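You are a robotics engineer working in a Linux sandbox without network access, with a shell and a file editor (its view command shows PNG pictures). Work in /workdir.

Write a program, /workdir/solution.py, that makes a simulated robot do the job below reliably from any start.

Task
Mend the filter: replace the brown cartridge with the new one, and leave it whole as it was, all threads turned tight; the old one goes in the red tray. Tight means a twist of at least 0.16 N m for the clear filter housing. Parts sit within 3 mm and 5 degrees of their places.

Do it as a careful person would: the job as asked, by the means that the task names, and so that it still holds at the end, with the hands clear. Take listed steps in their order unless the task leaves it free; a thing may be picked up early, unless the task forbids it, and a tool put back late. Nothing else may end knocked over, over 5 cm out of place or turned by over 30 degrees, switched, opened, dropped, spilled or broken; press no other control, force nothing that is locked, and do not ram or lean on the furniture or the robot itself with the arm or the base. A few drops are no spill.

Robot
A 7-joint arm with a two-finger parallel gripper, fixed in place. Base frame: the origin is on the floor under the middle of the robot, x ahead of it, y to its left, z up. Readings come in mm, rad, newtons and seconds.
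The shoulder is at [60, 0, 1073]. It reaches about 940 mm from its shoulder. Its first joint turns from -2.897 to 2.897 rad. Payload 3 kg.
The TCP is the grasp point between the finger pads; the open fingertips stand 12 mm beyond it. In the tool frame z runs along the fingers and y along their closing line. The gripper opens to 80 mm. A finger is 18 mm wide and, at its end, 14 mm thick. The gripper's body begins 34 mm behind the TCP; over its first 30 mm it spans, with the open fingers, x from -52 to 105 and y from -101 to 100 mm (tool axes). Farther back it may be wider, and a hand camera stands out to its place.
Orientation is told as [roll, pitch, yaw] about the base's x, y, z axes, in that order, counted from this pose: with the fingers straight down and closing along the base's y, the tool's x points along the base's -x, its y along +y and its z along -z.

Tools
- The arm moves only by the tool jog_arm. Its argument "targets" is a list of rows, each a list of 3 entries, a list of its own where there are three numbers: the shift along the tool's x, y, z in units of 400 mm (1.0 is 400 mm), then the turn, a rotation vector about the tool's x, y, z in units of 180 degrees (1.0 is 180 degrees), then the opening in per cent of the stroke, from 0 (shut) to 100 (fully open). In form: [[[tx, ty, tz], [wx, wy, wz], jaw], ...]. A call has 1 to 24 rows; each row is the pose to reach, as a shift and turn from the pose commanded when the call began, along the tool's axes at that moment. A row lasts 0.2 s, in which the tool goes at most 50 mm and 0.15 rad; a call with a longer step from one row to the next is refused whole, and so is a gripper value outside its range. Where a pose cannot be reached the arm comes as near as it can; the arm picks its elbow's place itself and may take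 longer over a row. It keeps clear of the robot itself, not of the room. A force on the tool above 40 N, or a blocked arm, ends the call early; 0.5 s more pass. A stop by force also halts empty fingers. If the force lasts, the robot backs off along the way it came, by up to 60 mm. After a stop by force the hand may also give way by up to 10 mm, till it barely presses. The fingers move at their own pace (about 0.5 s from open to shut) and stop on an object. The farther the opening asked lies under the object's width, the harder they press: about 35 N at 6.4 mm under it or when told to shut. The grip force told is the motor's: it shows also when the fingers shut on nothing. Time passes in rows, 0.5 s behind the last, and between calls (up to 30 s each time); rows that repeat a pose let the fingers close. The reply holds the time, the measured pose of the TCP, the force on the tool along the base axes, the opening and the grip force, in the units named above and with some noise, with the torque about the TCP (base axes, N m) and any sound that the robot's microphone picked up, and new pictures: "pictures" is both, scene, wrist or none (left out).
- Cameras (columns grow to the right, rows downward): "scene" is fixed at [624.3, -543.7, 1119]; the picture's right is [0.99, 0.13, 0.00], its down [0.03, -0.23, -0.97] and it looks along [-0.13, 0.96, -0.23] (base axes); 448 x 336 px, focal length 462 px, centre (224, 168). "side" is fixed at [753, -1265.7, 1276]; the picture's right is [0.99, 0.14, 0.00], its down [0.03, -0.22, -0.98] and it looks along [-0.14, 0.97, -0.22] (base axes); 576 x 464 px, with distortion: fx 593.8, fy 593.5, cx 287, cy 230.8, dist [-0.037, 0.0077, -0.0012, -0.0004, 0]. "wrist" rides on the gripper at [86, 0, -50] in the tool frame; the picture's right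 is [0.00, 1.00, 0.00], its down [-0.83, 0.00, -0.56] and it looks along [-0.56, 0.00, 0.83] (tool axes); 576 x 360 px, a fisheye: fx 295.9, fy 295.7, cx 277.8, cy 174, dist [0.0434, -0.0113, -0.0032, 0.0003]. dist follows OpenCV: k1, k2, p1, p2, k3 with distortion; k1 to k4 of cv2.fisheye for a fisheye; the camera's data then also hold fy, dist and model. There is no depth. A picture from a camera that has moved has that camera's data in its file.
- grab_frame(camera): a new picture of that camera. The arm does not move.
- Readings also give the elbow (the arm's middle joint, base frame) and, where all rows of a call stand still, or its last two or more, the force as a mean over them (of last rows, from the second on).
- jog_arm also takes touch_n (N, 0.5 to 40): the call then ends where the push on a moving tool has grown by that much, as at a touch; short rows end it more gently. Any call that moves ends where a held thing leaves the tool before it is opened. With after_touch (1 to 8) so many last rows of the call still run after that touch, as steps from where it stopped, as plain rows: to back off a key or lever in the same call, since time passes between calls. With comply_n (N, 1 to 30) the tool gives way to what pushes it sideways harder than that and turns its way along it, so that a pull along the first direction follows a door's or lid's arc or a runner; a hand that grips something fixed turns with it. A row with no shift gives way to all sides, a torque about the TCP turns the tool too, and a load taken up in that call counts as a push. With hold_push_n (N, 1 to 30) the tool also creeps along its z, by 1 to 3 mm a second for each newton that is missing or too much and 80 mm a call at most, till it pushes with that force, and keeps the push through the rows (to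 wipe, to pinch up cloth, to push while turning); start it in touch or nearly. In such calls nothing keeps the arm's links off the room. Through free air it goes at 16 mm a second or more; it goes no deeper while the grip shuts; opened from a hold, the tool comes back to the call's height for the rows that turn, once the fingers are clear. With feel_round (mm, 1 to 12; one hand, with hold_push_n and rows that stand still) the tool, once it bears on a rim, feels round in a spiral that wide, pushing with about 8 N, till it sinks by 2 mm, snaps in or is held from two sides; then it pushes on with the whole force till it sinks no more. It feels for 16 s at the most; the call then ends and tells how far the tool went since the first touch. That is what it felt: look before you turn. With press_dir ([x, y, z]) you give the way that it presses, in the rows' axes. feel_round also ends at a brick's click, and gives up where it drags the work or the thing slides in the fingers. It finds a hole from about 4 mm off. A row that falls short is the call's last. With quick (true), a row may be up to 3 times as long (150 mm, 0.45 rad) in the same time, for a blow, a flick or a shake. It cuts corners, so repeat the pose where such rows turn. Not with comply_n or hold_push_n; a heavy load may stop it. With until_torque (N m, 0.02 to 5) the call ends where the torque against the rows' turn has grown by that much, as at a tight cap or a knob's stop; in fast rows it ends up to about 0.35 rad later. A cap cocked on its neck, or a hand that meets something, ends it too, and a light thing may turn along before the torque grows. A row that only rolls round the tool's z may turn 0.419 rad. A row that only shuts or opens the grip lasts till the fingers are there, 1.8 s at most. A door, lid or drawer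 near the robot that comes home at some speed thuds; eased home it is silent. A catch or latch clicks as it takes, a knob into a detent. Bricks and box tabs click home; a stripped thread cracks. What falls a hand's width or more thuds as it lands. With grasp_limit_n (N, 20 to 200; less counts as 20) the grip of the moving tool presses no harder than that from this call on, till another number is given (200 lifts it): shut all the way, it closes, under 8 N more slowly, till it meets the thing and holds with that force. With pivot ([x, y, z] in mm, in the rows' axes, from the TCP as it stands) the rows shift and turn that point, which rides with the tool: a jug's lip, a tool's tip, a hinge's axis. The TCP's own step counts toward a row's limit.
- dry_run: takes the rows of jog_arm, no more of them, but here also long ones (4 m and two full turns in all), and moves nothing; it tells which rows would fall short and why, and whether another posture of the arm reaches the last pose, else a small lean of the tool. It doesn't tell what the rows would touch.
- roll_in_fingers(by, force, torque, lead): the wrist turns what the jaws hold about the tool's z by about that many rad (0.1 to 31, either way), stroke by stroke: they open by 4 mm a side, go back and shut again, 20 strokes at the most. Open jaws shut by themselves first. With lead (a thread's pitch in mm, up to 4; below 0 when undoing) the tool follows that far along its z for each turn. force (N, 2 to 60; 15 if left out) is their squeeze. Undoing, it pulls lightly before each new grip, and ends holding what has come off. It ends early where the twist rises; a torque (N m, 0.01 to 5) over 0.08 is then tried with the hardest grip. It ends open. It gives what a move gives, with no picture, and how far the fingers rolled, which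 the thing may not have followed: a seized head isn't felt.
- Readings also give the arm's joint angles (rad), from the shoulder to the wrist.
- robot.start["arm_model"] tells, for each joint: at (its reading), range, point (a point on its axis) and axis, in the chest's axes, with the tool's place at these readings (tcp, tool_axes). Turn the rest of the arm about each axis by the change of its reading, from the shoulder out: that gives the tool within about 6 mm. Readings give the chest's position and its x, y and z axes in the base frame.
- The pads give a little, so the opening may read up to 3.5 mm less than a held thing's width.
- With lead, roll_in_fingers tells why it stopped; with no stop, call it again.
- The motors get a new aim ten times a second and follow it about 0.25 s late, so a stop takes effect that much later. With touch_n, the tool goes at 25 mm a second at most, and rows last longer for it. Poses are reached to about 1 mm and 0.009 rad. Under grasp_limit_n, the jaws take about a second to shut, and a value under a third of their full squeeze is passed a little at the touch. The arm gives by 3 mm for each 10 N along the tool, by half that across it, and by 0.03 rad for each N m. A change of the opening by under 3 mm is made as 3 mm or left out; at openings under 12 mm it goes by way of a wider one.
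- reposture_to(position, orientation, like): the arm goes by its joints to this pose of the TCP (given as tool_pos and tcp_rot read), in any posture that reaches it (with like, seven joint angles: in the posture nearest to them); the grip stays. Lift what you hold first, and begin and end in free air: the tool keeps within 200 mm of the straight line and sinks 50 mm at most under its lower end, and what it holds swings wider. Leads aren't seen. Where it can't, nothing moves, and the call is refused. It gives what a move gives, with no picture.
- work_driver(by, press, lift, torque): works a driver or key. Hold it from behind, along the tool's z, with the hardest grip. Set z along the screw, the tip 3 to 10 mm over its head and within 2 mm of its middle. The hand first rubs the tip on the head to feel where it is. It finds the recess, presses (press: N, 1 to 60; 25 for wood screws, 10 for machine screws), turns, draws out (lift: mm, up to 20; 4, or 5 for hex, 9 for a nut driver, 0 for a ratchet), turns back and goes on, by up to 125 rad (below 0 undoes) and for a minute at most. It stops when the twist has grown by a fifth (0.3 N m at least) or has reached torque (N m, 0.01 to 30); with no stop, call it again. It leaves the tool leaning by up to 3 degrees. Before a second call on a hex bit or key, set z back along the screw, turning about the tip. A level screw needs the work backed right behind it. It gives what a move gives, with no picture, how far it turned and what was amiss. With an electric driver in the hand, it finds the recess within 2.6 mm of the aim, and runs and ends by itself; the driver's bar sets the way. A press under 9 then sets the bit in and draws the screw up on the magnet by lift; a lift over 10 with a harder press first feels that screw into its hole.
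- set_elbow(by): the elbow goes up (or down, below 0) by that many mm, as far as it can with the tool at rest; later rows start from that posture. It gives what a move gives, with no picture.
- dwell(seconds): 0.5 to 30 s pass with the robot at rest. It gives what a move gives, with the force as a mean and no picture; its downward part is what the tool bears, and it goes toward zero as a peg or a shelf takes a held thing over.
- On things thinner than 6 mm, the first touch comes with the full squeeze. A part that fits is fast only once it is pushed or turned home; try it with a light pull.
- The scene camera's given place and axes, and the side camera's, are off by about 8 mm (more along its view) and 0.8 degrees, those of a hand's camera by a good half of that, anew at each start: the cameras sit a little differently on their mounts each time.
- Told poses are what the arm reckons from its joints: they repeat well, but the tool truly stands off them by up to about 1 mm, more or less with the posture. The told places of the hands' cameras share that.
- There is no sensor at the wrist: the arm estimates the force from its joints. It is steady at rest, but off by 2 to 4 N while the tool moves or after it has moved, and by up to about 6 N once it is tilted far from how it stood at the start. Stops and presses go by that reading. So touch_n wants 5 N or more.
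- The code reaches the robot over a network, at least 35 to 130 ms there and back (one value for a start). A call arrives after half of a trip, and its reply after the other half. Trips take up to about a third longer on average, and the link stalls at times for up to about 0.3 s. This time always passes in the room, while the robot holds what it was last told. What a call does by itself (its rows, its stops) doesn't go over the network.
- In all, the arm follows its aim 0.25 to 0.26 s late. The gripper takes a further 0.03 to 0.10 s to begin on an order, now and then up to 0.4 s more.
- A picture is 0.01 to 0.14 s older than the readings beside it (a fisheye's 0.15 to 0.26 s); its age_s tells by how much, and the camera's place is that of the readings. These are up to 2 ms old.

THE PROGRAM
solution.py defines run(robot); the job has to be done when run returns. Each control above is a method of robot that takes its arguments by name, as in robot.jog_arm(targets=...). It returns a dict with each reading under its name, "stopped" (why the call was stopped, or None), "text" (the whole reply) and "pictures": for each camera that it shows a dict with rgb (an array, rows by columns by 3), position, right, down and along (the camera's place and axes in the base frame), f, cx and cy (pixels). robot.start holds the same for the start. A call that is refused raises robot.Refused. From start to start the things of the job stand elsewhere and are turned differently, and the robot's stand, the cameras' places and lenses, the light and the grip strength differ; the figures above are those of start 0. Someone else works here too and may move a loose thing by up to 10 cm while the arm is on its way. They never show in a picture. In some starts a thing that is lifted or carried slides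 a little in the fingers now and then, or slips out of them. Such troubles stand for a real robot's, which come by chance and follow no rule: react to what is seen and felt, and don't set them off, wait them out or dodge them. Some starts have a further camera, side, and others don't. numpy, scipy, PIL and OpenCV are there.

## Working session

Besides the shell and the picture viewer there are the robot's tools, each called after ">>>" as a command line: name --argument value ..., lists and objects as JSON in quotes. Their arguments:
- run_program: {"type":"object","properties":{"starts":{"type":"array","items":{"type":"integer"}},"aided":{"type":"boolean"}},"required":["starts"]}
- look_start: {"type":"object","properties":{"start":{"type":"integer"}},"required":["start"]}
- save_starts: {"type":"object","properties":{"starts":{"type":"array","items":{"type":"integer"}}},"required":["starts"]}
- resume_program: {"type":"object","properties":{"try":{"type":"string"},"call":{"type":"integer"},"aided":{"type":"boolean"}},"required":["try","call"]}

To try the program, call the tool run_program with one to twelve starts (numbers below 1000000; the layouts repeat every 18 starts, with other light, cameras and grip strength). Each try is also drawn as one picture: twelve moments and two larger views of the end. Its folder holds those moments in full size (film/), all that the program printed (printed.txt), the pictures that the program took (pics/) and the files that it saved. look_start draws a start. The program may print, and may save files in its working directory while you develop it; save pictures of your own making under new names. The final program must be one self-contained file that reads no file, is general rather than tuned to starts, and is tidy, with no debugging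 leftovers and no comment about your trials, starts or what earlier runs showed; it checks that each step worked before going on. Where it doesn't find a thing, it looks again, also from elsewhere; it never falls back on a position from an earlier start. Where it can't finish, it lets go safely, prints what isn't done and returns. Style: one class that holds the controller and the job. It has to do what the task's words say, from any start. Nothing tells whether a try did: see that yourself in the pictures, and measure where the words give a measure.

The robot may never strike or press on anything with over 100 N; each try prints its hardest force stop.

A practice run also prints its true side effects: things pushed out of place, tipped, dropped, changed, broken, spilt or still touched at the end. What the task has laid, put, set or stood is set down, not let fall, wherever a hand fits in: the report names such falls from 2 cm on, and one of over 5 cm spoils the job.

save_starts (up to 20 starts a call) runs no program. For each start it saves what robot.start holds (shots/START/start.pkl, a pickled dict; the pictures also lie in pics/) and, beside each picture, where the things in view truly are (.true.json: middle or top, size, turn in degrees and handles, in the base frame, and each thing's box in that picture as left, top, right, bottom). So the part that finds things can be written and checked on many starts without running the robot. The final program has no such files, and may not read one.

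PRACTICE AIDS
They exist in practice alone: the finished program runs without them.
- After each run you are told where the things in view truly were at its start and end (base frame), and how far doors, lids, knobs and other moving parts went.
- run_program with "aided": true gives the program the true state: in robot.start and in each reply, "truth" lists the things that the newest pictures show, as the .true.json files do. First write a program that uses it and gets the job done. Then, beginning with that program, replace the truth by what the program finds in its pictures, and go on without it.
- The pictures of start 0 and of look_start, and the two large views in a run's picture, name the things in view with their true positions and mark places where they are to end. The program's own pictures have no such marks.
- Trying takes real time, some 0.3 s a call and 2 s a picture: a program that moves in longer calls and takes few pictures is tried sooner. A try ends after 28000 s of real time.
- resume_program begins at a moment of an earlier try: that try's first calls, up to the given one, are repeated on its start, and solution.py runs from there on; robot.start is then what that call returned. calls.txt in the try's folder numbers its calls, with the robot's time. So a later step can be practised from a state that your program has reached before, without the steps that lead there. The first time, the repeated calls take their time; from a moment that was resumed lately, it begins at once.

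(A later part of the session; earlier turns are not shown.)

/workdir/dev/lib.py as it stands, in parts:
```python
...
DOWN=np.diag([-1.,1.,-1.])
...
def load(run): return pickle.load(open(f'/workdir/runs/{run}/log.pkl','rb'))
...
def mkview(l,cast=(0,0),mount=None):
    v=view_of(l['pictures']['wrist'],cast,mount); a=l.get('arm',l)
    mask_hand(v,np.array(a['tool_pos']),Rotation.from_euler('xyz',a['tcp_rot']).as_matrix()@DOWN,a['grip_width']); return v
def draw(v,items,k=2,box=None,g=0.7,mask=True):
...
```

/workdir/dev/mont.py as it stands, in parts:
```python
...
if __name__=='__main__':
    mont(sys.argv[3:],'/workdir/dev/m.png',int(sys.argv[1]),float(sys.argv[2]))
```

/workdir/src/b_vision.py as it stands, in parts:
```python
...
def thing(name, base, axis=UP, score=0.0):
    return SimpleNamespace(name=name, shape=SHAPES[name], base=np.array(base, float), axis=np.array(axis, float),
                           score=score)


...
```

```bash
cd /workdir && awk '/#240 /,/#621 /' runs/020_start3/trace.txt | awk 'NR%12==0 || !/ n2  /' | cut -c1-170 | head -110
```

```text
  #251 t419.7 n2  [610.9, 434.4, 887.1] [-0.003, 0.0, 1.063] F [0.5, -1.0, 1.9] Tz -0.16 w 57.5 q7 -0.44  
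  #263 t431.2 n2  [611.3, 434.2, 887.1] [-0.003, -0.002, 0.703] F [0.6, 0.0, 2.0] Tz -0.11 w 57.5 q7 -0.11  
  #275 t442.8 n2  [611.1, 434.6, 887.1] [-0.003, -0.002, 0.344] F [0.7, -1.3, 2.5] Tz 0.07 w 57.5 q7 0.21  
  #287 t454.9 n2  [611.6, 434.3, 887.1] [-0.002, -0.003, -0.019] F [1.7, 0.6, 2.2] Tz -0.07 w 57.5 q7 0.55  
  #298 t465.9 n3  [611.3, 434.7, 886.4] [0.0, 0.002, -0.319] F [1.5, -0.2, 0.4] Tz -0.14 w 79.7 q7 0.82  
  #299 t468.8 n11  [610.7, 435.2, 886.6] [0.0, 0.004, -2.609] F [0.3, 0.5, -0.5] Tz 0.08 w 79.7 q7 -2.85  
  #301 t471.1 n3  [611.6, 433.8, 885.5] [0.0, 0.004, -2.616] F [-0.1, 0.2, 0.1] Tz 0.03 w 57.5 q7 -2.84  
  #311 t480.8 n2  [611.7, 434.3, 885.6] [0.0, 0.002, -2.918] F [1.1, -1.0, 0.4] Tz -0.13 w 57.5 q7 -2.56  
  #323 t492.4 n2  [611.6, 434.0, 885.6] [0.0, 0.002, 3.006] F [2.1, -0.2, -2.1] Tz -0.05 w 57.5 q7 -2.23  
  #335 t504.0 n2  [611.6, 434.2, 885.6] [0.0, 0.0, 2.644] F [0.8, 0.2, 0.5] Tz -0.1 w 57.5 q7 -1.91  
  #347 t515.6 n2  [611.5, 434.2, 885.6] [0.002, 0.0, 2.283] F [0.3, -0.3, -2.1] Tz -0.05 w 57.5 q7 -1.57  
  #359 t527.3 n2  [611.4, 434.2, 885.5] [0.002, 0.0, 1.927] F [1.6, -0.2, -0.6] Tz -0.1 w 57.5 q7 -1.24  
  #371 t538.9 n2  [611.6, 434.2, 885.6] [0.004, -0.001, 1.564] F [-1.2, 0.8, 0.0] Tz -0.06 w 57.5 q7 -0.91  
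  #383 t550.5 n2  [611.6, 434.2, 885.5] [0.004, 0.0, 1.202] F [1.2, -0.8, -0.9] Tz -0.17 w 57.5 q7 -0.57  
  #395 t562.0 n2  [611.4, 434.0, 885.5] [0.005, 0.0, 0.839] F [0.8, -0.7, -1.6] Tz 0.05 w 57.5 q7 -0.25  
  #407 t573.8 n2  [611.5, 434.1, 885.5] [0.003, -0.002, 0.485] F [1.5, 0.7, -0.9] Tz -0.03 w 57.5 q7 0.08  
  #419 t585.6 n2  [611.5, 433.9, 885.5] [0.006, -0.002, 0.128] F [1.0, -0.4, -1.1] Tz 0.0 w 57.5 q7 0.41  
  #431 t597.2 n2  [611.5, 433.8, 885.5] [0.005, 0.0, -0.241] F [1.3, 0.5, -2.1] Tz -0.03 w 57.5 q7 0.75  
  #435 t601.5 n3  [611.3, 433.9, 885.9] [0.003, 0.0, -0.328] F [0.6, -1.1, -0.4] Tz -0.05 w 79.9 q7 0.83  
  #436 t604.2 n11  [611.4, 434.7, 886.3] [0.002, 0.0, -2.613] F [0.6, -0.1, -0.9] Tz -0.08 w 79.9 q7 -2.85  
  #438 t606.6 n3  [611.7, 434.4, 886.3] [0.002, -0.002, -2.622] F [0.9, -0.3, -0.4] Tz -0.08 w 57.0 q7 -2.84  
  #443 t611.4 n2  [611.7, 434.1, 886.3] [0.002, 0.0, -2.768] F [1.1, 1.0, -0.7] Tz -0.12 w 57.0 q7 -2.71  
  #455 t622.9 n2  [611.8, 434.2, 886.3] [0.002, 0.0, -3.129] F [0.3, 0.2, -1.0] Tz -0.02 w 57.0 q7 -2.37  
  #467 t634.5 n2  [611.9, 434.2, 886.3] [0.002, -0.002, 2.793] F [1.4, -0.3, -1.7] Tz -0.11 w 57.0 q7 -2.04  
  #479 t646.1 n2  [612.1, 433.9, 886.3] [0.0, -0.003, 2.431] F [1.4, 0.2, 0.3] Tz -0.02 w 57.0 q7 -1.71  
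  #491 t657.7 n2  [611.9, 434.3, 886.3] [0.0, -0.002, 2.075] F [2.0, -1.6, -1.6] Tz -0.01 w 57.0 q7 -1.37  
  #503 t669.2 n2  [611.8, 433.8, 886.3] [0.0, -0.004, 1.712] F [-0.4, -0.9, -1.9] Tz 0.06 w 56.7 q7 -1.05  
  #515 t680.9 n2  [611.7, 434.2, 886.3] [0.0, -0.003, 1.358] F [1.0, -1.1, -1.5] Tz -0.17 w 56.7 q7 -0.72  
  #527 t692.7 n2  [611.8, 434.0, 886.3] [0.004, -0.004, 0.996] F [1.5, -1.1, -1.3] Tz -0.05 w 56.7 q7 -0.39  
  #539 t704.5 n2  [611.7, 434.0, 886.3] [0.002, -0.002, 0.634] F [0.0, -0.3, -1.8] Tz -0.1 w 56.7 q7 -0.05  
  #551 t716.1 n2  [611.8, 434.0, 886.4] [0.004, -0.002, 0.277] F [0.9, -0.5, 0.4] Tz -0.13 w 56.7 q7 0.26  
  #563 t727.7 n2  [611.8, 433.9, 886.4] [0.002, 0.002, -0.084] F [0.7, 0.0, -0.4] Tz -0.01 w 56.7 q7 0.60  
  #572 t736.8 n3  [612.0, 433.9, 886.4] [0.004, 0.002, -0.328] F [1.2, -0.5, -0.8] Tz -0.06 w 79.9 q7 0.82  
  #573 t738.0 n3  [611.9, 434.2, 931.7] [-0.007, 0.003, -0.328] F [1.9, 0.0, -2.1] Tz -0.15 w 79.9 q7 0.84  
> take_housing_off cpu 26
> approach housing -0.33 0.0 cpu 26
  #574 t739.8 n6  [612.3, 434.1, 941.2] [-0.005, 0.002, -0.337] F [0.6, -0.1, -0.9] Tz -0.01 w 79.9 q7 0.85  
  #575 t740.6 n1  [612.3, 434.1, 941.2] [-0.005, 0.002, -0.337] F [0.5, 0.0, -0.9] Tz 0.0 w 79.9 q7 0.85  
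  #576 pic 39
   note True p39 housing [611.51 433.74 829.88] [0. 0. 1.] 0.90 true [612.0, 434.0, 829.0] tilt 0 yaw -6.0
  #578 t744.2 n10 {'touch_n': 9} [611.4, 433.8, 886.4] [0.005, 0.0, -0.337] F [0.1, -1.0, 1.0] Tz 0.08 w 79.9 q7 0.84  
  #579 t745.0 n1  [611.4, 433.7, 886.4] [0.005, 0.0, -0.337] F [0.0, -1.0, 0.8] Tz 0.07 w 79.9 q7 0.84  
  #580 pic 40
   note True p40 housing [611.33 433.6  830.  ] [0. 0. 1.] 0.95 true [612.0, 434.0, 829.0] tilt 0 yaw -6.0
  #581 t746.1 n2 {'touch_n': 9} [611.4, 433.8, 886.4] [0.005, 0.0, -0.337] F [0.0, -1.2, 0.8] Tz 0.06 w 79.9 q7 0.84  
  #583 t748.5 n3  [612.3, 434.0, 886.4] [-0.003, 0.002, -0.33] F [0.2, -1.4, 0.0] Tz 0.14 w 56.7 q7 0.83  
  #584 t752.0 n15  [612.2, 433.6, 888.2] [-0.006, 0.002, -2.613] F [1.0, 1.1, -0.8] Tz -0.11 w 56.7 q7 -2.85  
  #585 t753.4 n3  [612.2, 433.7, 888.2] [0.003, 0.0, -2.613] F [0.2, 0.7, -0.7] Tz -0.12 w 79.9 q7 -2.85  
  #586 t756.2 n11  [612.7, 434.1, 888.6] [0.002, 0.004, -0.339] F [2.1, 0.6, -1.1] Tz -0.01 w 79.9 q7 0.83  
  #588 t758.5 n3  [612.5, 434.3, 888.5] [-0.006, -0.002, -0.332] F [1.9, 0.3, -1.7] Tz 0.07 w 57.5 q7 0.83  
  #589 t762.0 n15  [612.4, 434.3, 889.9] [0.002, -0.007, -2.615] F [-0.9, -0.8, -1.5] Tz 0.03 w 57.5 q7 -2.85  
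  #590 t763.4 n3  [612.3, 434.0, 890.0] [0.003, 0.002, -2.615] F [-0.1, -0.9, -1.0] Tz -0.05 w 79.9 q7 -2.84  
  #591 t766.2 n11  [612.4, 433.7, 890.9] [-0.002, 0.0, -0.339] F [0.8, -0.7, -0.7] Tz -0.05 w 79.9 q7 0.85  
  #593 t768.5 n3  [612.5, 433.6, 889.9] [-0.003, 0.0, -0.334] F [0.0, -1.0, -1.2] Tz -0.11 w 57.8 q7 0.84  
  #594 t772.1 n15  [612.9, 433.8, 891.8] [-0.007, -0.005, -2.611] F [-1.7, -0.1, -1.8] Tz 0.04 w 57.8 q7 -2.85  
  #595 t773.4 n3  [612.7, 433.9, 891.9] [0.004, 0.001, -2.611] F [0.5, -0.9, -1.5] Tz 0.06 w 79.7 q7 -2.84  
  #596 t776.2 n11  [613.0, 434.2, 892.2] [0.002, 0.0, -0.342] F [1.5, -1.0, -1.4] Tz -0.18 w 79.7 q7 0.85  
  #598 t778.5 n3  [612.1, 433.2, 891.9] [0.002, 0.002, -0.331] F [1.5, 0.7, -0.1] Tz -0.02 w 57.5 q7 0.84  
  #599 t782.1 n15  [612.2, 433.4, 893.6] [-0.004, 0.0, -2.618] F [-0.5, -0.1, -0.9] Tz 0.13 w 57.5 q7 -2.84  
  #600 t783.4 n3  [612.6, 433.6, 894.1] [-0.002, 0.0, -2.618] F [0.6, -0.8, -1.2] Tz 0.08 w 79.4 q7 -2.84  
  #601 t786.2 n11  [612.0, 434.0, 893.8] [0.005, -0.002, -0.344] F [1.0, -0.1, -2.6] Tz 0.06 w 79.4 q7 0.85  
  #603 t788.5 n3  [612.3, 433.6, 894.2] [-0.002, -0.002, -0.33] F [0.8, -0.1, -2.1] Tz 0.0 w 57.0 q7 0.84  
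  #604 t791.9 n14  [612.4, 433.9, 895.4] [-0.002, -0.002, -2.763] F [-0.7, 1.4, -1.2] Tz 0.07 w 57.0 q7 -2.72  
  #605 t793.8 n10 {'touch_n': 7} [611.5, 434.0, 900.9] [-0.002, 0.002, -2.763] F [1.1, -0.1, -3.3] Tz -0.03 w 57.0 q7 -2.72 stopped in row 6: the force on the tool change
  #607 t796.5 n3  [612.7, 434.5, 901.1] [0.0, 0.0, -2.77] F [0.1, 0.7, -1.6] Tz -0.06 w 79.9 q7 -2.71  
> approach housing -0.33 0.0 cpu 26
  #608 t801.5 n22  [613.2, 432.5, 927.8] [0.0, 0.007, 0.946] F [2.5, -1.2, -1.6] Tz 0.0 w 79.9 q7 -0.32  
  #609 t804.8 n14  [612.8, 433.6, 949.4] [-0.002, 0.0, -0.333] F [-0.1, 0.7, -1.2] Tz 0.02 w 79.9 q7 0.87  
  #610 t805.6 n1  [612.8, 433.5, 949.3] [-0.002, 0.0, -0.333] F [0.1, 0.7, -1.4] Tz 0.01 w 79.9 q7 0.87  
  #611 pic 41
   note True p41 housing [611.11 433.42 837.62] [0. 0. 1.] 0.91 true [611.0, 434.0, 839.0] tilt 0 yaw 52.0
  #613 t809.3 n10 {'touch_n': 9} [611.2, 433.4, 893.6] [-0.002, 0.0, -0.333] F [1.3, -0.9, 0.9] Tz 0.05 w 79.9 q7 0.86  
  #614 t810.0 n1  [611.2, 433.5, 893.9] [-0.002, 0.0, -0.333] F [1.2, -1.0, 0.8] Tz 0.04 w 79.9 q7 0.86  
  #615 pic 42
   note True p42 housing [611.37 433.54 837.41] [0. 0. 1.] 0.93 true [611.0, 434.0, 839.0] tilt 0 yaw 52.0
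  #616 t811.1 n2 {'touch_n': 9} [611.2, 433.5, 893.8] [-0.002, 0.0, -0.332] F [1.4, -0.9, 0.7] Tz 0.03 w 79.9 q7 0.86  
  #618 t813.5 n3  [612.1, 433.8, 893.9] [-0.002, 0.0, -0.333] F [0.6, -1.7, 0.7] Tz 0.02 w 57.5 q7 0.86  
  #619 t817.0 n15  [612.6, 434.1, 895.6] [0.003, 0.0, -2.62] F [0.7, -1.1, -1.0] Tz 0.0 w 57.5 q7 -2.82  
  #620 t819.6 n10 {'touch_n': 7} [612.2, 434.3, 903.7] [0.0, 0.0, -2.618] F [2.3, -0.1, -2.9] Tz 0.03 w 57.5 q7 -2.83  
> carry cpu 26
  #621 t821.2 n18  [611.5, 433.2, 1018.4] [-0.002, -0.002, -2.618] F [1.0, -0.7, -2.5] Tz -0.06 w 0.0 q7 -2.86 stopped in row 4: the held thing left the tool; the command
```

```bash
cd /workdir && cat > dev/show.py <<'E'
from lib import *
run=sys.argv[1]; L=load(run); ims=[]
for k in sys.argv[2:]:
    l=L[int(k)]; v=mkview(l,l['cast'],l['mount'])
    items=[thing(n,*p) for n,p in l['things'].items() if n not in('mat','leaflet') and not(l['held'] and l['held'][0]==n)]
    if l['held']:
        a=l['arm']; R=Rotation.from_euler('xyz',a['tcp_rot']).as_matrix()@DOWN
        items.append(thing(l['held'][0],a['tool_pos']+R@l['held'][1],R@l['held'][2]))
    im=draw(v,items,1.5,mask=False); cv2.putText(im,'p'+k,(5,25),0,0.8,(0,255,255),2); ims.append(im)
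while len(ims)%2: ims.append(0*ims[0])
cv2.imwrite('/workdir/dev/m.png',np.vstack([np.hstack(ims[i:i+2]) for i in range(0,len(ims),2)]))
E
cd dev && python3 show.py 020_start3 27 31 34 35 36 38
```

```text
(no output)
```

View /workdir/dev/m.png

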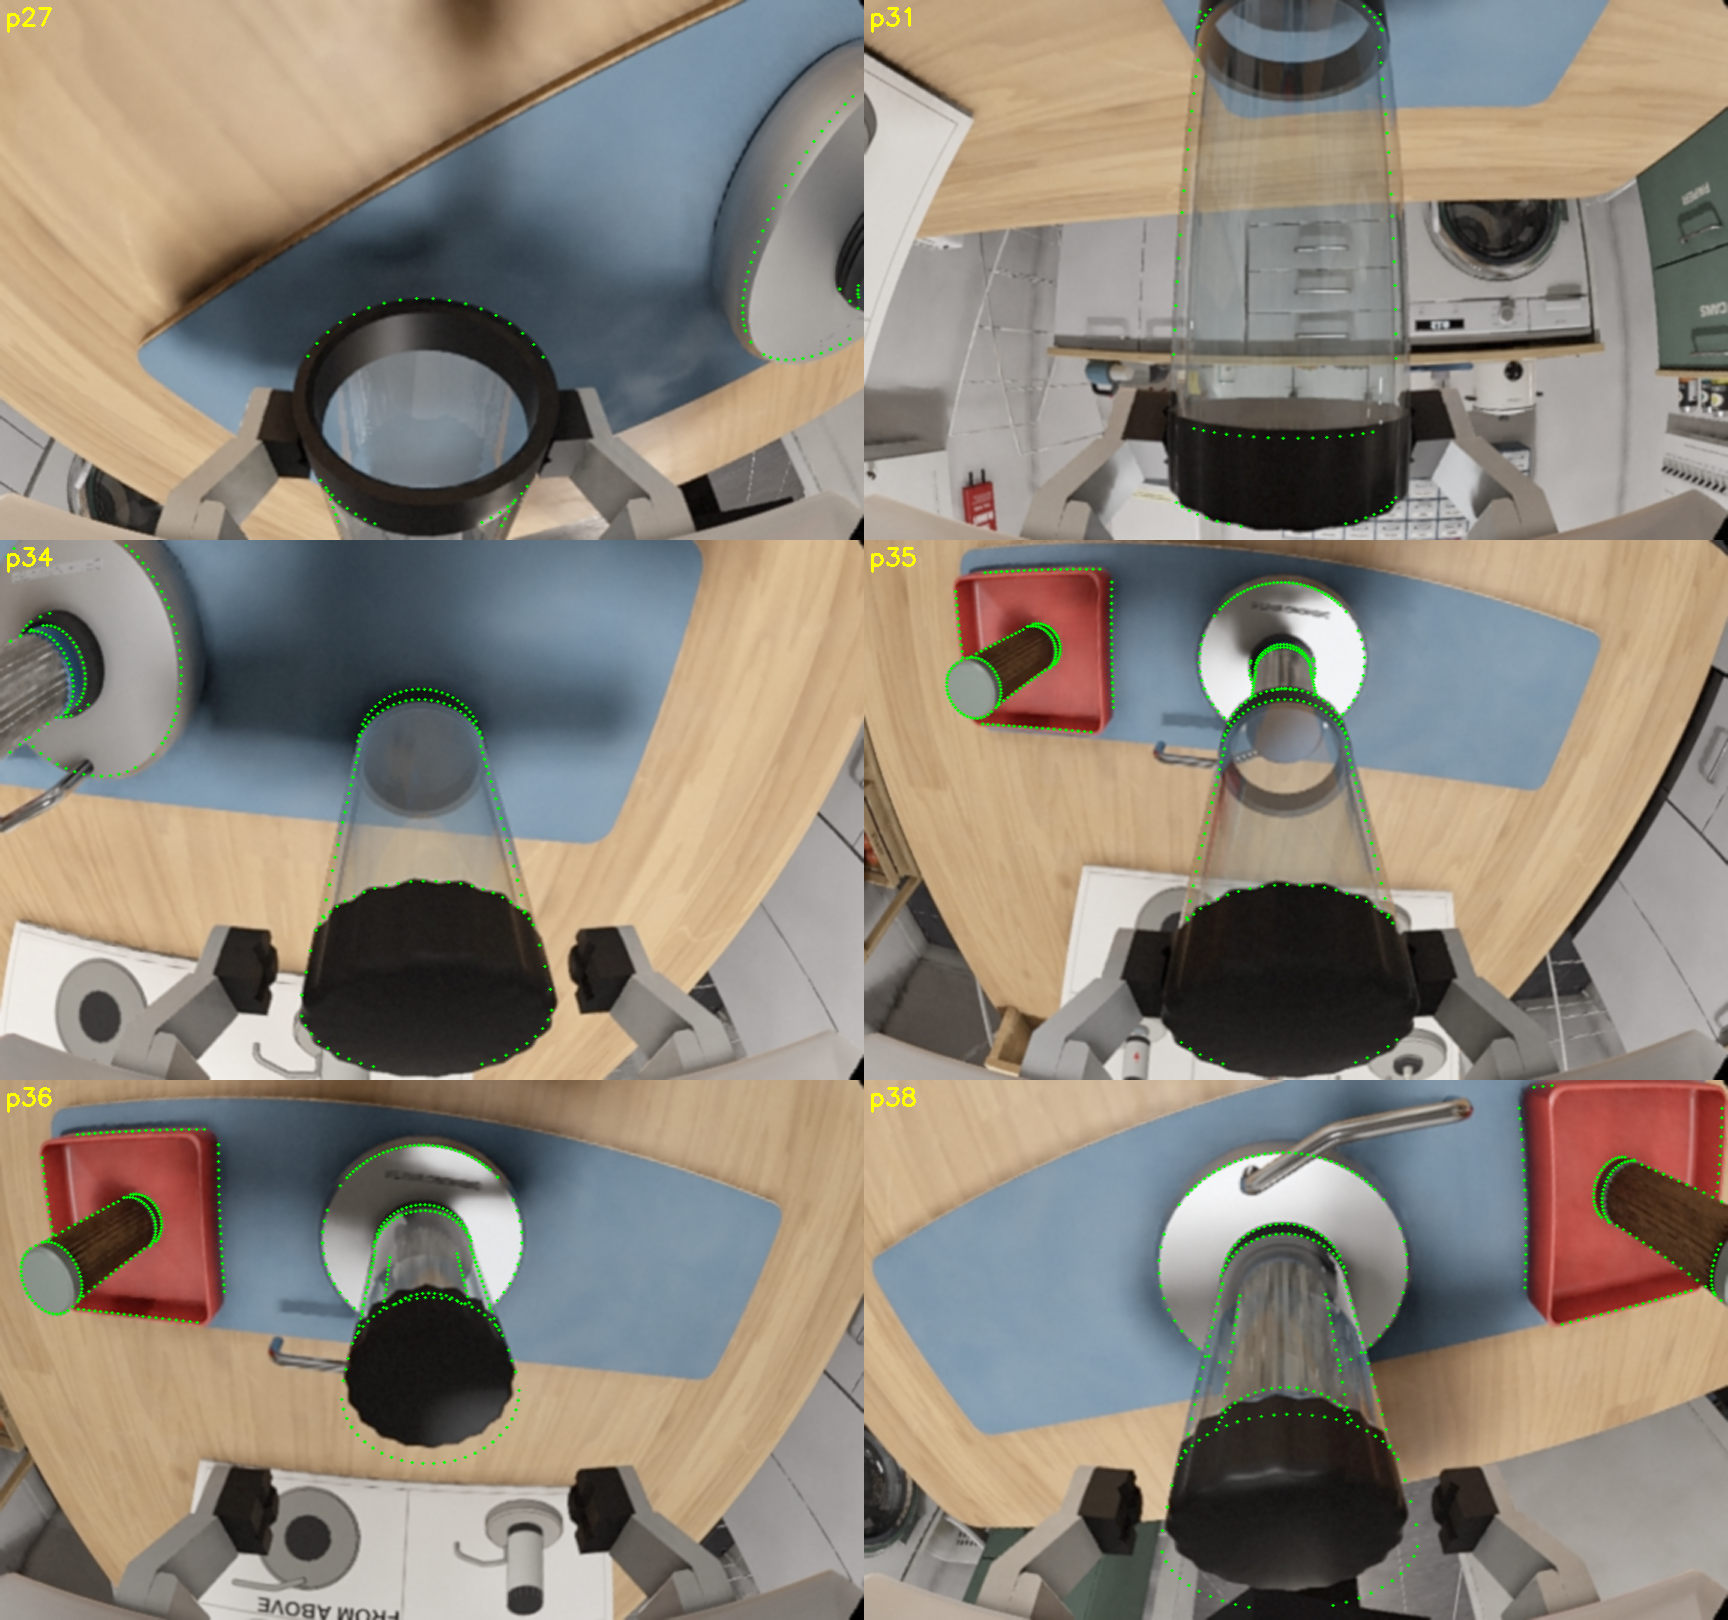

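```bash
cd /workdir; cat src/a_head.py; cat src/b_vision.py
```

```text
"""Replaces the cartridge of a tap filter.

Lengths are in mm, angles in rad, places in the base frame. Things are found by matching the outlines of their
known shapes to the pictures. A round thing has a `base` (the middle of its open end) and an `axis` (towards its
closed end); a flat one has its middle as `base` and the direction of its long side as `axis`. A pose of the hand is
[x, y, z, heading, tilt]: the fingers close level, and `tilt` swings them from straight down towards `heading`.
"""
from collections import namedtuple
from types import SimpleNamespace

import cv2
import numpy as np
from scipy.optimize import least_squares
from scipy.spatial import ConvexHull
from scipy.spatial.transform import Rotation

UP = np.array([0.0, 0.0, 1.0])
RISE = np.array([0.0, 0.0, 1.0, 0.0, 0.0])

# ---------------------------------------------------------------- the things

NEW, OLD, HOUSING = "new cartridge", "brown cartridge", "housing"

# A piece of a round thing. Each end is None (no edge to see), JOINT (meets the next piece) or a free rim's bevel.
Piece = namedtuple("Piece", "colour radius low high ends")
# A rectangle with walls of `height` under it, leaning by `lean` about its long side.
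Plate = namedtuple("Plate", "colour length width height lean")
JOINT = "joint"


def cartridge_pieces(caps, pleats):
    return (Piece(caps, 20.0, 0.0, 8.5, (0.0, JOINT)),
            Piece(pleats, 19.2, 8.5, 94.0, (None, None)),
            Piece(caps, 20.0, 94.0, 103.0, (JOINT, 3.0)))


def housing_pieces(low):
    return (Piece("black", 29.0, low, low + 13.5, (0.5, JOINT)),
            Piece("clear", 27.5, low + 13.5, low + 120.0, (None, None)),
            Piece("black", 28.9, low + 120.0, low + 139.0, (JOINT, 2.0)))


SEAT = {NEW: 34.0, OLD: 34.0, HOUSING: 22.0}  # how high each part's base sits over the foot's
FOOT_TOP = Piece("grey", 61.7, 20.8, 21.0, (0.0, 0.0))
SHAPES = {
    NEW: cartridge_pieces("blue", "pale"),
    OLD: cartridge_pieces("olive", "brown"),
    HOUSING: housing_pieces(0.0),
    "foot": (FOOT_TOP, Piece("black", 23.4, 21.0, 34.0, (0.0, 1.5)), Piece("grey", 7.0, 34.0, 54.0, (None, None))),
    "foot's top": (FOOT_TOP,),
    "closed filter": (FOOT_TOP, *housing_pieces(SEAT[HOUSING])),
    "mat": Plate("blue", 560.0, 170.0, 0.0, 0.0),
    "tray": Plate("red", 126.0, 126.0, 30.0, 0.0),
    "leaflet": Plate("white", 420.0, 328.0, 0.0, 0.94),
}
SPOUT = np.linspace([0.0, 58.0, 63.0], [87.0, 70.0, 63.0], 12)  # along its top, in the foot's axes
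MAT_THICKNESS, TRAY_DEPTH = 8.0, 26.0
# How far a thing has to sink past what it goes over or into, on the way to its place.
PASSES_OVER = {(NEW, "foot"): 20.0, (HOUSING, "foot"): 106.0, (OLD, "tray"): TRAY_DEPTH}
THREAD, LEAD = 6 * np.pi, 3.0 / (2 * np.pi)  # the housing's thread: its whole turn, and mm for each rad

# ---------------------------------------------------------------- the robot

SHOULDER = np.array([60.0, 0.0, 1073.0])
CAMERA = np.array([86.0, 0.0, -50.0])
HEADINGS = (-1.6, 3.3)  # what the last joint allows, counted from the bearing of the hand
# A finger, from its tip backwards: tool z, and how far its two faces stand out from the pad.
FINGER = ((12.0, -1.5, 16.0), (-11.0, -1.5, 22.0), (-12.0, 4.0, 23.0), (-26.0, 14.0, 40.0), (-50.0, 14.0, 46.0))
GRIP_DEPTH = {NEW: 20.0, OLD: 20.0, HOUSING: 13.0}  # from the end at which a thing is taken to the TCP
OPENING = {NEW: 64.0, OLD: 64.0, HOUSING: 80.0}
STROKE = 4.0  # how far the wrist turns the housing in one grip
HARD_STOP, SEAL_TWIST = 0.5, 0.32  # N m that count as tight, in one reading or kept up; the foot stays put under both
SEEN, SEEN_AGAIN = 0.52, 0.4  # the least likeness that counts as seeing a thing: anywhere, and where it is expected


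# ---------------------------------------------------------------- geometry

def unit(v):
    return v / (np.linalg.norm(v, axis=-1, keepdims=True) + 1e-9)


def dot(a, b):
    return np.einsum("...i,...i->...", a, b)


def ramp(x, low, high):
    return np.clip((x - low) / (high - low), 0.0, 1.0)


def flat(heading):
    """The level unit vector(s) of a heading."""
    return np.stack([np.cos(heading), np.sin(heading), np.zeros_like(heading)], -1)


def heading_of(v):
    return float(np.arctan2(v[1], v[0]))


def thing(name, base, axis=UP, score=0.0):
    return SimpleNamespace(name=name, shape=SHAPES[name], base=np.array(base, float), axis=np.array(axis, float),
                           score=score)


def half_length(shape):
    """How far a thing's middle lies from its base, along its axis."""
    return 0.0 if isinstance(shape, Plate) else shape[-1].high / 2


def middle_of(item):
    return item.base + half_length(item.shape) * item.axis


def stands(item):
    """Whether a thing stands on one of its ends."""
    return abs(item.axis[2]) > 0.97


def distance_to(item, points):
    """How far points lie from a round thing."""
    offset = points - middle_of(item)
    height = offset @ item.axis
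    radius = np.sqrt(np.maximum(dot(offset, offset) - height ** 2, 0))
    return np.hypot(np.maximum(radius - item.shape[0].radius, 0), np.maximum(abs(height) - half_length(item.shape), 0))


def ring_about(axis, count):
    """Unit vectors, evenly spread, at right angles to an axis."""
    side, angles = unit(np.cross(axis, [0.1, 0.2, 1.0])), np.arange(count)[:, None] * 2 * np.pi / count
    return np.cos(angles) * side + np.sin(angles) * np.cross(axis, side)


def moved(item, freedom, amounts):
    """Bases and axes of a thing after it went by `amounts` along the rows of `freedom` (shift, change of axis).

    A round thing swings about its middle."""
    change = amounts @ freedom
    axis = unit(item.axis + change[..., 3:])
    return item.base + change[..., :3] + half_length(item.shape) * (item.axis - axis), axis


def freedom_of(item, across, height=0.3):
    """The ways in which a thing at rest may be off, one row for each, scaled by how much."""
    rows = [[across, 0, 0, 0, 0, 0], [0, across, 0, 0, 0, 0], [0, 0, height, 0, 0, 0]]
    if not stands(item):
        side = unit(np.cross(UP, item.axis))
        if isinstance(item.shape, Plate):
            rows.append([0, 0, 0, *(side * 2 * across / item.shape.length)])
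        else:
            rows[2][2] = max(height, across / 2)
            rows += [[0, 0, 0, *(side * across / 40)], [0, 0, 0, *(np.cross(item.axis, side) * across / 70)]]
    return np.array(rows, float)


# ---------------------------------------------------------------- pictures

def mounted(view, mount):
    """Place and axes of a view's camera, corrected by the six numbers of its mount."""
    return view.told_eye + view.told_axes @ mount[:3], view.told_axes @ Rotation.from_rotvec(mount[3:]).as_matrix()


def project(view, points, camera=None):
    eye, axes = camera or (view.eye, view.axes)
    local = (points - eye) @ axes
    radius = np.hypot(local[..., 0], local[..., 1]) + 1e-9
    angle = np.minimum(np.arctan2(radius, local[..., 2]), 1.4)
    if view.fisheye:
        k, square = view.dist, angle * angle
        spread = angle * (1 + square * (k[0] + square * (k[1] + square * (k[2] + square * k[3]))))
    else:
        slope = np.tan(angle)
        square = np.minimum(slope * slope, 1.0)
        spread = slope * (1 + square * (view.dist[0] + square * view.dist[1]))
    return local[..., :2] * (spread / radius)[..., None] * view.focal + view.centre


def sample(image, pixels):
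    """Interpolated values of a picture at any array of pixels; 0 outside of it."""
    count = pixels.size // 2
    grid = np.zeros((count // 1000 + 1, 1000, 2), np.float32)
    grid.reshape(-1, 2)[:count] = pixels.reshape(-1, 2)
    values = cv2.remap(image, grid, None, cv2.INTER_LINEAR)
    return values.reshape(-1, *image.shape[2:])[:count].reshape(pixels.shape[:-1] + image.shape[2:])


def tones_of(rgb):
    """Lightness, red against blue, and green against both; all as logarithms."""
    red, green, blue = np.moveaxis(np.log(rgb + 8.0), -1, 0)
    return np.stack([(red + green + blue) / 3, red - blue, green - (red + blue) / 2], -1).astype(np.float32)


def colour_maps(tones, cast):
    """For each colour's name, how well every pixel fits it (0 to 1), given the camera's colour cast."""
    warm, green = tones[..., 1] - cast[0], tones[..., 2] - cast[1]
    light = np.exp(tones[..., 0] - np.percentile(tones[::4, ::4, 0], 75))
    red = ramp(-green, 0.08, 0.18) * ramp(warm, 0.2, 0.4)
    grey = ramp(warm, -0.28, -0.14) * ramp(warm, 0.36, 0.18)
    dull = ramp(abs(warm) * light, 0.3, 0.17) * ramp(green, -0.4, -0.25)
    return {
        "red": red,
        "blue": ramp(warm, -0.08, -0.22),
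        "wood": ramp(warm, 0.1, 0.25) * (1 - red) * ramp(light, 0.1, 0.2),
        "grey": grey * ramp(light, 0.15, 0.3),
        "white": ramp(abs(warm), 0.25, 0.12) * ramp(light, 0.4, 0.6),
        "pale": ramp(warm, -0.28, -0.14) * ramp(warm, 0.55, 0.35) * ramp(light, 0.08, 0.2),
        "black": dull * ramp(light, 0.85, 0.5),
        "olive": dull * ramp(light, 1.5, 1.1) * ramp(warm, -0.28, -0.14),
        "brown": ramp(warm, 0.05, 0.25) * ramp(light, 0.9, 0.6) * ramp(green, -0.4, -0.25),
        "clear": np.ones_like(warm),
    }


def view_of(picture, cast=(0.0, 0.0), mount=None):
    """A picture with its camera and colour maps. `usable` marks the pixels that show the table's side."""
    rgb = cv2.GaussianBlur(np.asarray(picture["rgb"], np.float32), (0, 0), 0.7)
    usable = np.zeros(rgb.shape[:2], np.float32)
    usable[3:-3, 3:-3] = 1
    view = SimpleNamespace(
        rgb=rgb, tones=tones_of(rgb), usable=usable, fisheye=picture.get("model") == "fisheye",
        told_eye=np.array(picture["position"], float),
        told_axes=np.array([picture["right"], picture["down"], picture["along"]], float).T,
        focal=np.array([picture["f"], picture.get("fy", picture["f"])]),
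        centre=np.array([picture["cx"], picture["cy"]]) - 0.5, dist=picture.get("dist", (0, 0)))
    view.colours = colour_maps(view.tones, cast)
    view.eye, view.axes = mounted(view, np.zeros(6) if mount is None else mount)
    return view


def mask_hand(view, position, rotation, opening):
    """Takes the fingers and the gripper's body out of a wrist view."""
    for side in (-1, 1):
        for section in zip(FINGER, FINGER[1:]):
            corners = np.array([[x, side * (opening / 2 + y), z] for z, *ys in section for y in ys for x in (-11, 11)])
            hull = cv2.convexHull(np.int32(project(view, position + corners @ rotation.T).round()))
            cv2.fillConvexPoly(view.usable, hull, 0)
    rows, columns = np.indices(view.usable.shape)
    view.usable[rows > view.centre[1] + 178 - 40 * ((columns - view.centre[0]) / view.focal[0]) ** 2] = 0


# ---------------------------------------------------------------- outlines

def plate_outline(plate, base, axis, eye, count):
    along = axis[:, None]
    across = np.cos(plate.lean) * np.cross(UP, along) + np.sin(plate.lean) * UP
    steps = np.linspace(-0.42, 0.42, 2 * count)[:, None]
    points, normals = [], []
    for out, reach, run, span in ((along, plate.length, across, plate.width), (across, plate.width, along, plate.length)):
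        for sign in (-1, 1):
            edge = base[:, None] + sign * reach / 2 * out + steps * span * run
            wall_in_view = dot(eye - edge, sign * out) > 0
            points.append(edge - plate.height * wall_in_view[..., None] * UP)
            normals.append(np.broadcast_to(sign * out, edge.shape))
    points = np.concatenate(points, 1)
    return [(plate.colour, points, np.concatenate(normals, 1), np.full(points.shape[:2], plate.width / 2))]


def round_outline(pieces, base, axis, eye, count):
    base, axis = base[:, None], axis[:, None]
    eye_height = dot(eye - base, axis)[..., None]
    towards = eye - base - eye_height * axis
    distance = np.linalg.norm(towards, axis=-1, keepdims=True) + 1e-6
    towards = towards / distance
    aside = np.cross(axis, towards)
    parts = []
    for piece in pieces:
        tangent = np.arccos(np.minimum(piece.radius / distance, 1.0))
        length = piece.high - piece.low
        slant = distance / np.hypot(distance, eye_height - piece.low - length / 2)
        points, normals, depths = [], [], []
        rungs = max(1, round(count * length / 60))
        heights = np.tile(piece.low + length * (np.arange(rungs) + 0.5) / rungs, 2)[:, None]
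        radial = np.cos(tangent) * towards + np.repeat([-1, 1], rungs)[:, None] * np.sin(tangent) * aside
        points.append(base + heights * axis + piece.radius * radial)
        normals.append(radial)
        depths.append(np.broadcast_to(piece.radius * (slant[..., 0] > 0.15), radial.shape[:2]))
        face_in_view = [eye_height < piece.low, eye_height > piece.high]
        faces = sum(seen for seen, end in zip(face_in_view, piece.ends) if end not in (None, JOINT))
        depth = (length * slant / 2 + faces * piece.radius * np.sqrt(1 - slant ** 2))[..., 0]
        steps = np.linspace(-0.88, 0.88, round(count * (1.5 + piece.radius / 30)))[:, None]
        for sign, height, end, seen in zip((-1, 1), (piece.low, piece.high), piece.ends, face_in_view):
            if end is None:
                continue
            bevel = 0.0 if end == JOINT else end
            angle = np.where(seen & (end != JOINT), np.pi + steps * (np.pi - tangent), steps * tangent)
            radial = np.cos(angle) * towards + np.sin(angle) * aside
            rim = base + (height - sign * bevel) * axis + (piece.radius - bevel) * radial
            normal = unit(np.cross(np.cross(axis, radial), rim - eye))
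            outwards = sign * axis + (radial if end != JOINT else 0.0)
            normal *= np.sign(dot(normal, outwards))[..., None]
            points.append(rim + bevel * normal)
            normals.append(normal)
            depths.append(np.broadcast_to(depth, rim.shape[:2]))
        parts.append((piece.colour, *(np.concatenate(values, 1) for values in (points, normals, depths))))
    return parts


def outline(shape, base, axis, eye, count):
    """For many poses of a shape, piece by piece: its colour, points on its outline as seen from `eye`, the outward
    normals there, and how far inwards one stays on the piece (0 where the thing hides itself)."""
    if isinstance(shape, Plate):
        return plate_outline(shape, base, axis, eye, count)
    parts = round_outline(shape, base, axis, eye, count)
    for piece, (_, points, _, depth) in zip(shape, parts):
        others = [other for other in shape if other is not piece]
        depth[hidden(points, eye, others, base[:, None], axis[:, None])] = 0
    return parts


def hidden(points, eye, pieces, base, axis):
    """Which points lie behind one of these opaque pieces."""
    height, rise = dot(points - base, axis), dot(eye - points, axis)
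    rise = np.where(abs(rise) < 1e-6, 1e-6, rise)
    start, run = points - base - height[..., None] * axis, eye - points - rise[..., None] * axis
    a, b, c = dot(run, run) + 1e-9, dot(start, run), dot(start, start)
    behind = np.zeros(height.shape, bool)
    for piece in pieces:
        if piece.colour != "clear":
            first, last = (piece.low + 0.3 - height) / rise, (piece.high - 0.3 - height) / rise
            first, last = np.maximum(np.minimum(first, last), 0), np.minimum(np.maximum(first, last), 1)
            nearest = np.minimum(np.maximum(-b / a, first), last)
            behind |= (first < last) & (c + nearest * (2 * b + nearest * a) < (piece.radius - 0.3) ** 2)
    return behind


def in_sight(view, points, blockers):
    seen = sample(view.usable, project(view, points)) > 0.99
    for blocker in blockers:
        seen &= ~hidden(points, view.eye, blocker.shape, blocker.base, blocker.axis)
    return seen


def likeness(shape, base, axis, views, gap, blockers=(), count=3):
    """For many poses, how well (0 to 1) the views show the shape: each piece is to have its colour just inside its
    outline, and another one `gap` outside."""
    support, weight, whole = 0.0, 0.0, 0.0
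    for view in views:
        supports, weights = [], []
        for colour, points, normals, depth in outline(shape, base, axis, view.eye, count):
            inner = project(view, points - np.minimum(gap, depth)[..., None] * normals)
            outer = project(view, points + gap * normals)
            counts = np.minimum(depth / gap, 1) * (0.3 if colour == "clear" else 1.0)
            whole = whole + counts.sum(1) / len(views)
            counts *= in_sight(view, points, blockers) * (sample(view.usable, outer) > 0.99)
            contrast = np.linalg.norm((sample(view.tones, inner) - sample(view.tones, outer)) * (0.6, 1, 2), axis=-1)
            supports.append((counts * sample(view.colours[colour], inner) * ramp(contrast, 0.04, 0.25)).sum(1))
            weights.append(counts.sum(1))
        support, weight = support + np.array(supports), weight + np.array(weights)
    shares = np.sqrt(weight)
    agreement = np.exp((shares * np.log(0.03 + 0.97 * support / (weight + 1e-6))).sum(0) / (shares.sum(0) + 1e-6))
    return agreement * ramp(weight.sum(0) / whole, 0.1, 0.6)


def climb(item, freedom, views, gaps, blockers=(), tries=120):
    """The likest pose near a thing's own, by a search that narrows along with `gaps`."""
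    chance = np.random.default_rng(0)
    best, reach = np.zeros(len(freedom)), 1.0
    for gap in gaps:
        amounts = best + reach * chance.normal(size=(tries, len(freedom))) * chance.uniform(0.2, 1.2, (tries, 1))
        amounts[0] = best
        scores = likeness(item.shape, *moved(item, freedom, amounts), views, gap, blockers)
        scores *= np.exp(-0.004 * (amounts ** 2).sum(1))
        best, reach = amounts[np.argmax(scores)], reach * 0.62
    return thing(item.name, *moved(item, freedom, best), scores.max())


def track(item, freedom, views, blockers=()):
    """The likest pose near a thing's own; looks three times as far if there is no good match close by."""
    near = climb(item, freedom, views, (5, 4, 3, 2.5), blockers)
    if near.score > 0.7:
        return near
    far = climb(item, 3 * freedom, views, (9, 7, 6, 5, 4, 3, 2.5), blockers, 300)
    return far if far.score > near.score + 0.1 else near


def edges_near(item, view, reach, blockers):
    """Points of a thing's outline, their normals in the picture, the edges found within `reach` pixels of them,
    and how far each is to be trusted."""
    offsets = np.arange(-reach - 2, reach + 2.1, 0.5)
    found = []
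    for colour, points, normals, depth in outline(item.shape, item.base[None], item.axis[None], view.eye, 12):
        keep = (depth[0] > 0.8) & in_sight(view, points[0], blockers)
        if colour == "clear" or not keep.any():
            continue
        points = points[0][keep]
        pixels = project(view, points)
        normals = unit(project(view, points + 0.2 * normals[0][keep]) - pixels)
        lines = pixels[:, None] + offsets[:, None] * normals[:, None]
        profile, fits = sample(view.rgb, lines), sample(view.colours[colour], lines)
        slope = np.linalg.norm(profile[:, 3:-1] - profile[:, 1:-3], axis=-1) / (profile.mean((1, 2))[:, None] + 30)
        peaks = (slope[:, 1:-1] >= slope[:, :-2]) & (slope[:, 1:-1] > slope[:, 2:])
        merit = np.sqrt(slope[:, 1:-1]) * (0.2 + fits[:, :-6]) * np.exp(-(offsets[3:-3] / reach) ** 2) * peaks
        rows, best = np.arange(len(points)), merit.argmax(1)
        before, peak, after = (slope[rows, best + k] for k in range(3))
        shift = offsets[3:-3][best] + 0.25 * np.clip((after - before) / (2 * peak - before - after + 1e-9), -1, 1)
        trust = ramp(peak, 0.04, 0.3) * (merit[rows, best] > 0) * (sample(view.usable, lines).min(1) > 0.99)
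        found.append((points, normals, pixels + shift[:, None] * normals, trust))
    return [np.concatenate(values) for values in zip(*found)]


def fit(items, freedoms, views, blockers=(), mount=None, reaches=(4, 3, 2)):
    """Fits things to the edges in the views, by least squares. With `mount`, the wrist camera's mount is fitted
    along with them. Returns the things and the mount."""
    bounds = np.cumsum([0] + [len(freedom) for freedom in freedoms])
    mount_play = np.array([4.0, 4.0, 7.0, 0.008, 0.008, 0.008])

    def placed(x):
        return [thing(item.name, *moved(item, freedom, x[a:b]), item.score)
                for item, freedom, a, b in zip(items, freedoms, bounds, bounds[1:])]

    def cameras(x):
        return [(view.eye, view.axes) if mount is None else mounted(view, x[-6:] * mount_play) for view in views]

    def misfits(x, now, matches):
        new, camera, values = placed(x), cameras(x), [x]
        swings = [Rotation.from_rotvec(np.cross(old.axis, item.axis)).as_matrix() for old, item in zip(now, new)]
        for i, j, points, normals, edges, trust in matches:
            points = new[i].base + (points - now[i].base) @ swings[i].T
            off = dot(project(views[j], points, camera[j]) - edges, normals) / 0.7
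            values.append(trust * np.sign(off) * np.sqrt(np.log1p(off ** 2)))
        return np.concatenate(values)

    x = np.concatenate([np.zeros(bounds[-1]), [] if mount is None else mount / mount_play])
    for reach in reaches:
        now, matches = placed(x), []
        for i, item in enumerate(now):
            others = [other for other in (*now, *blockers) if other is not item and not isinstance(other.shape, Plate)]
            for j, view in enumerate(views):
                edges = edges_near(item, view, reach, others)
                if edges:
                    matches.append((i, j, *edges))
        x = least_squares(misfits, x, args=(now, matches), max_nfev=12).x
        for view, camera in zip(views, cameras(x)):
            view.eye, view.axes = camera
    return placed(x), None if mount is None else x[-6:] * mount_play
```

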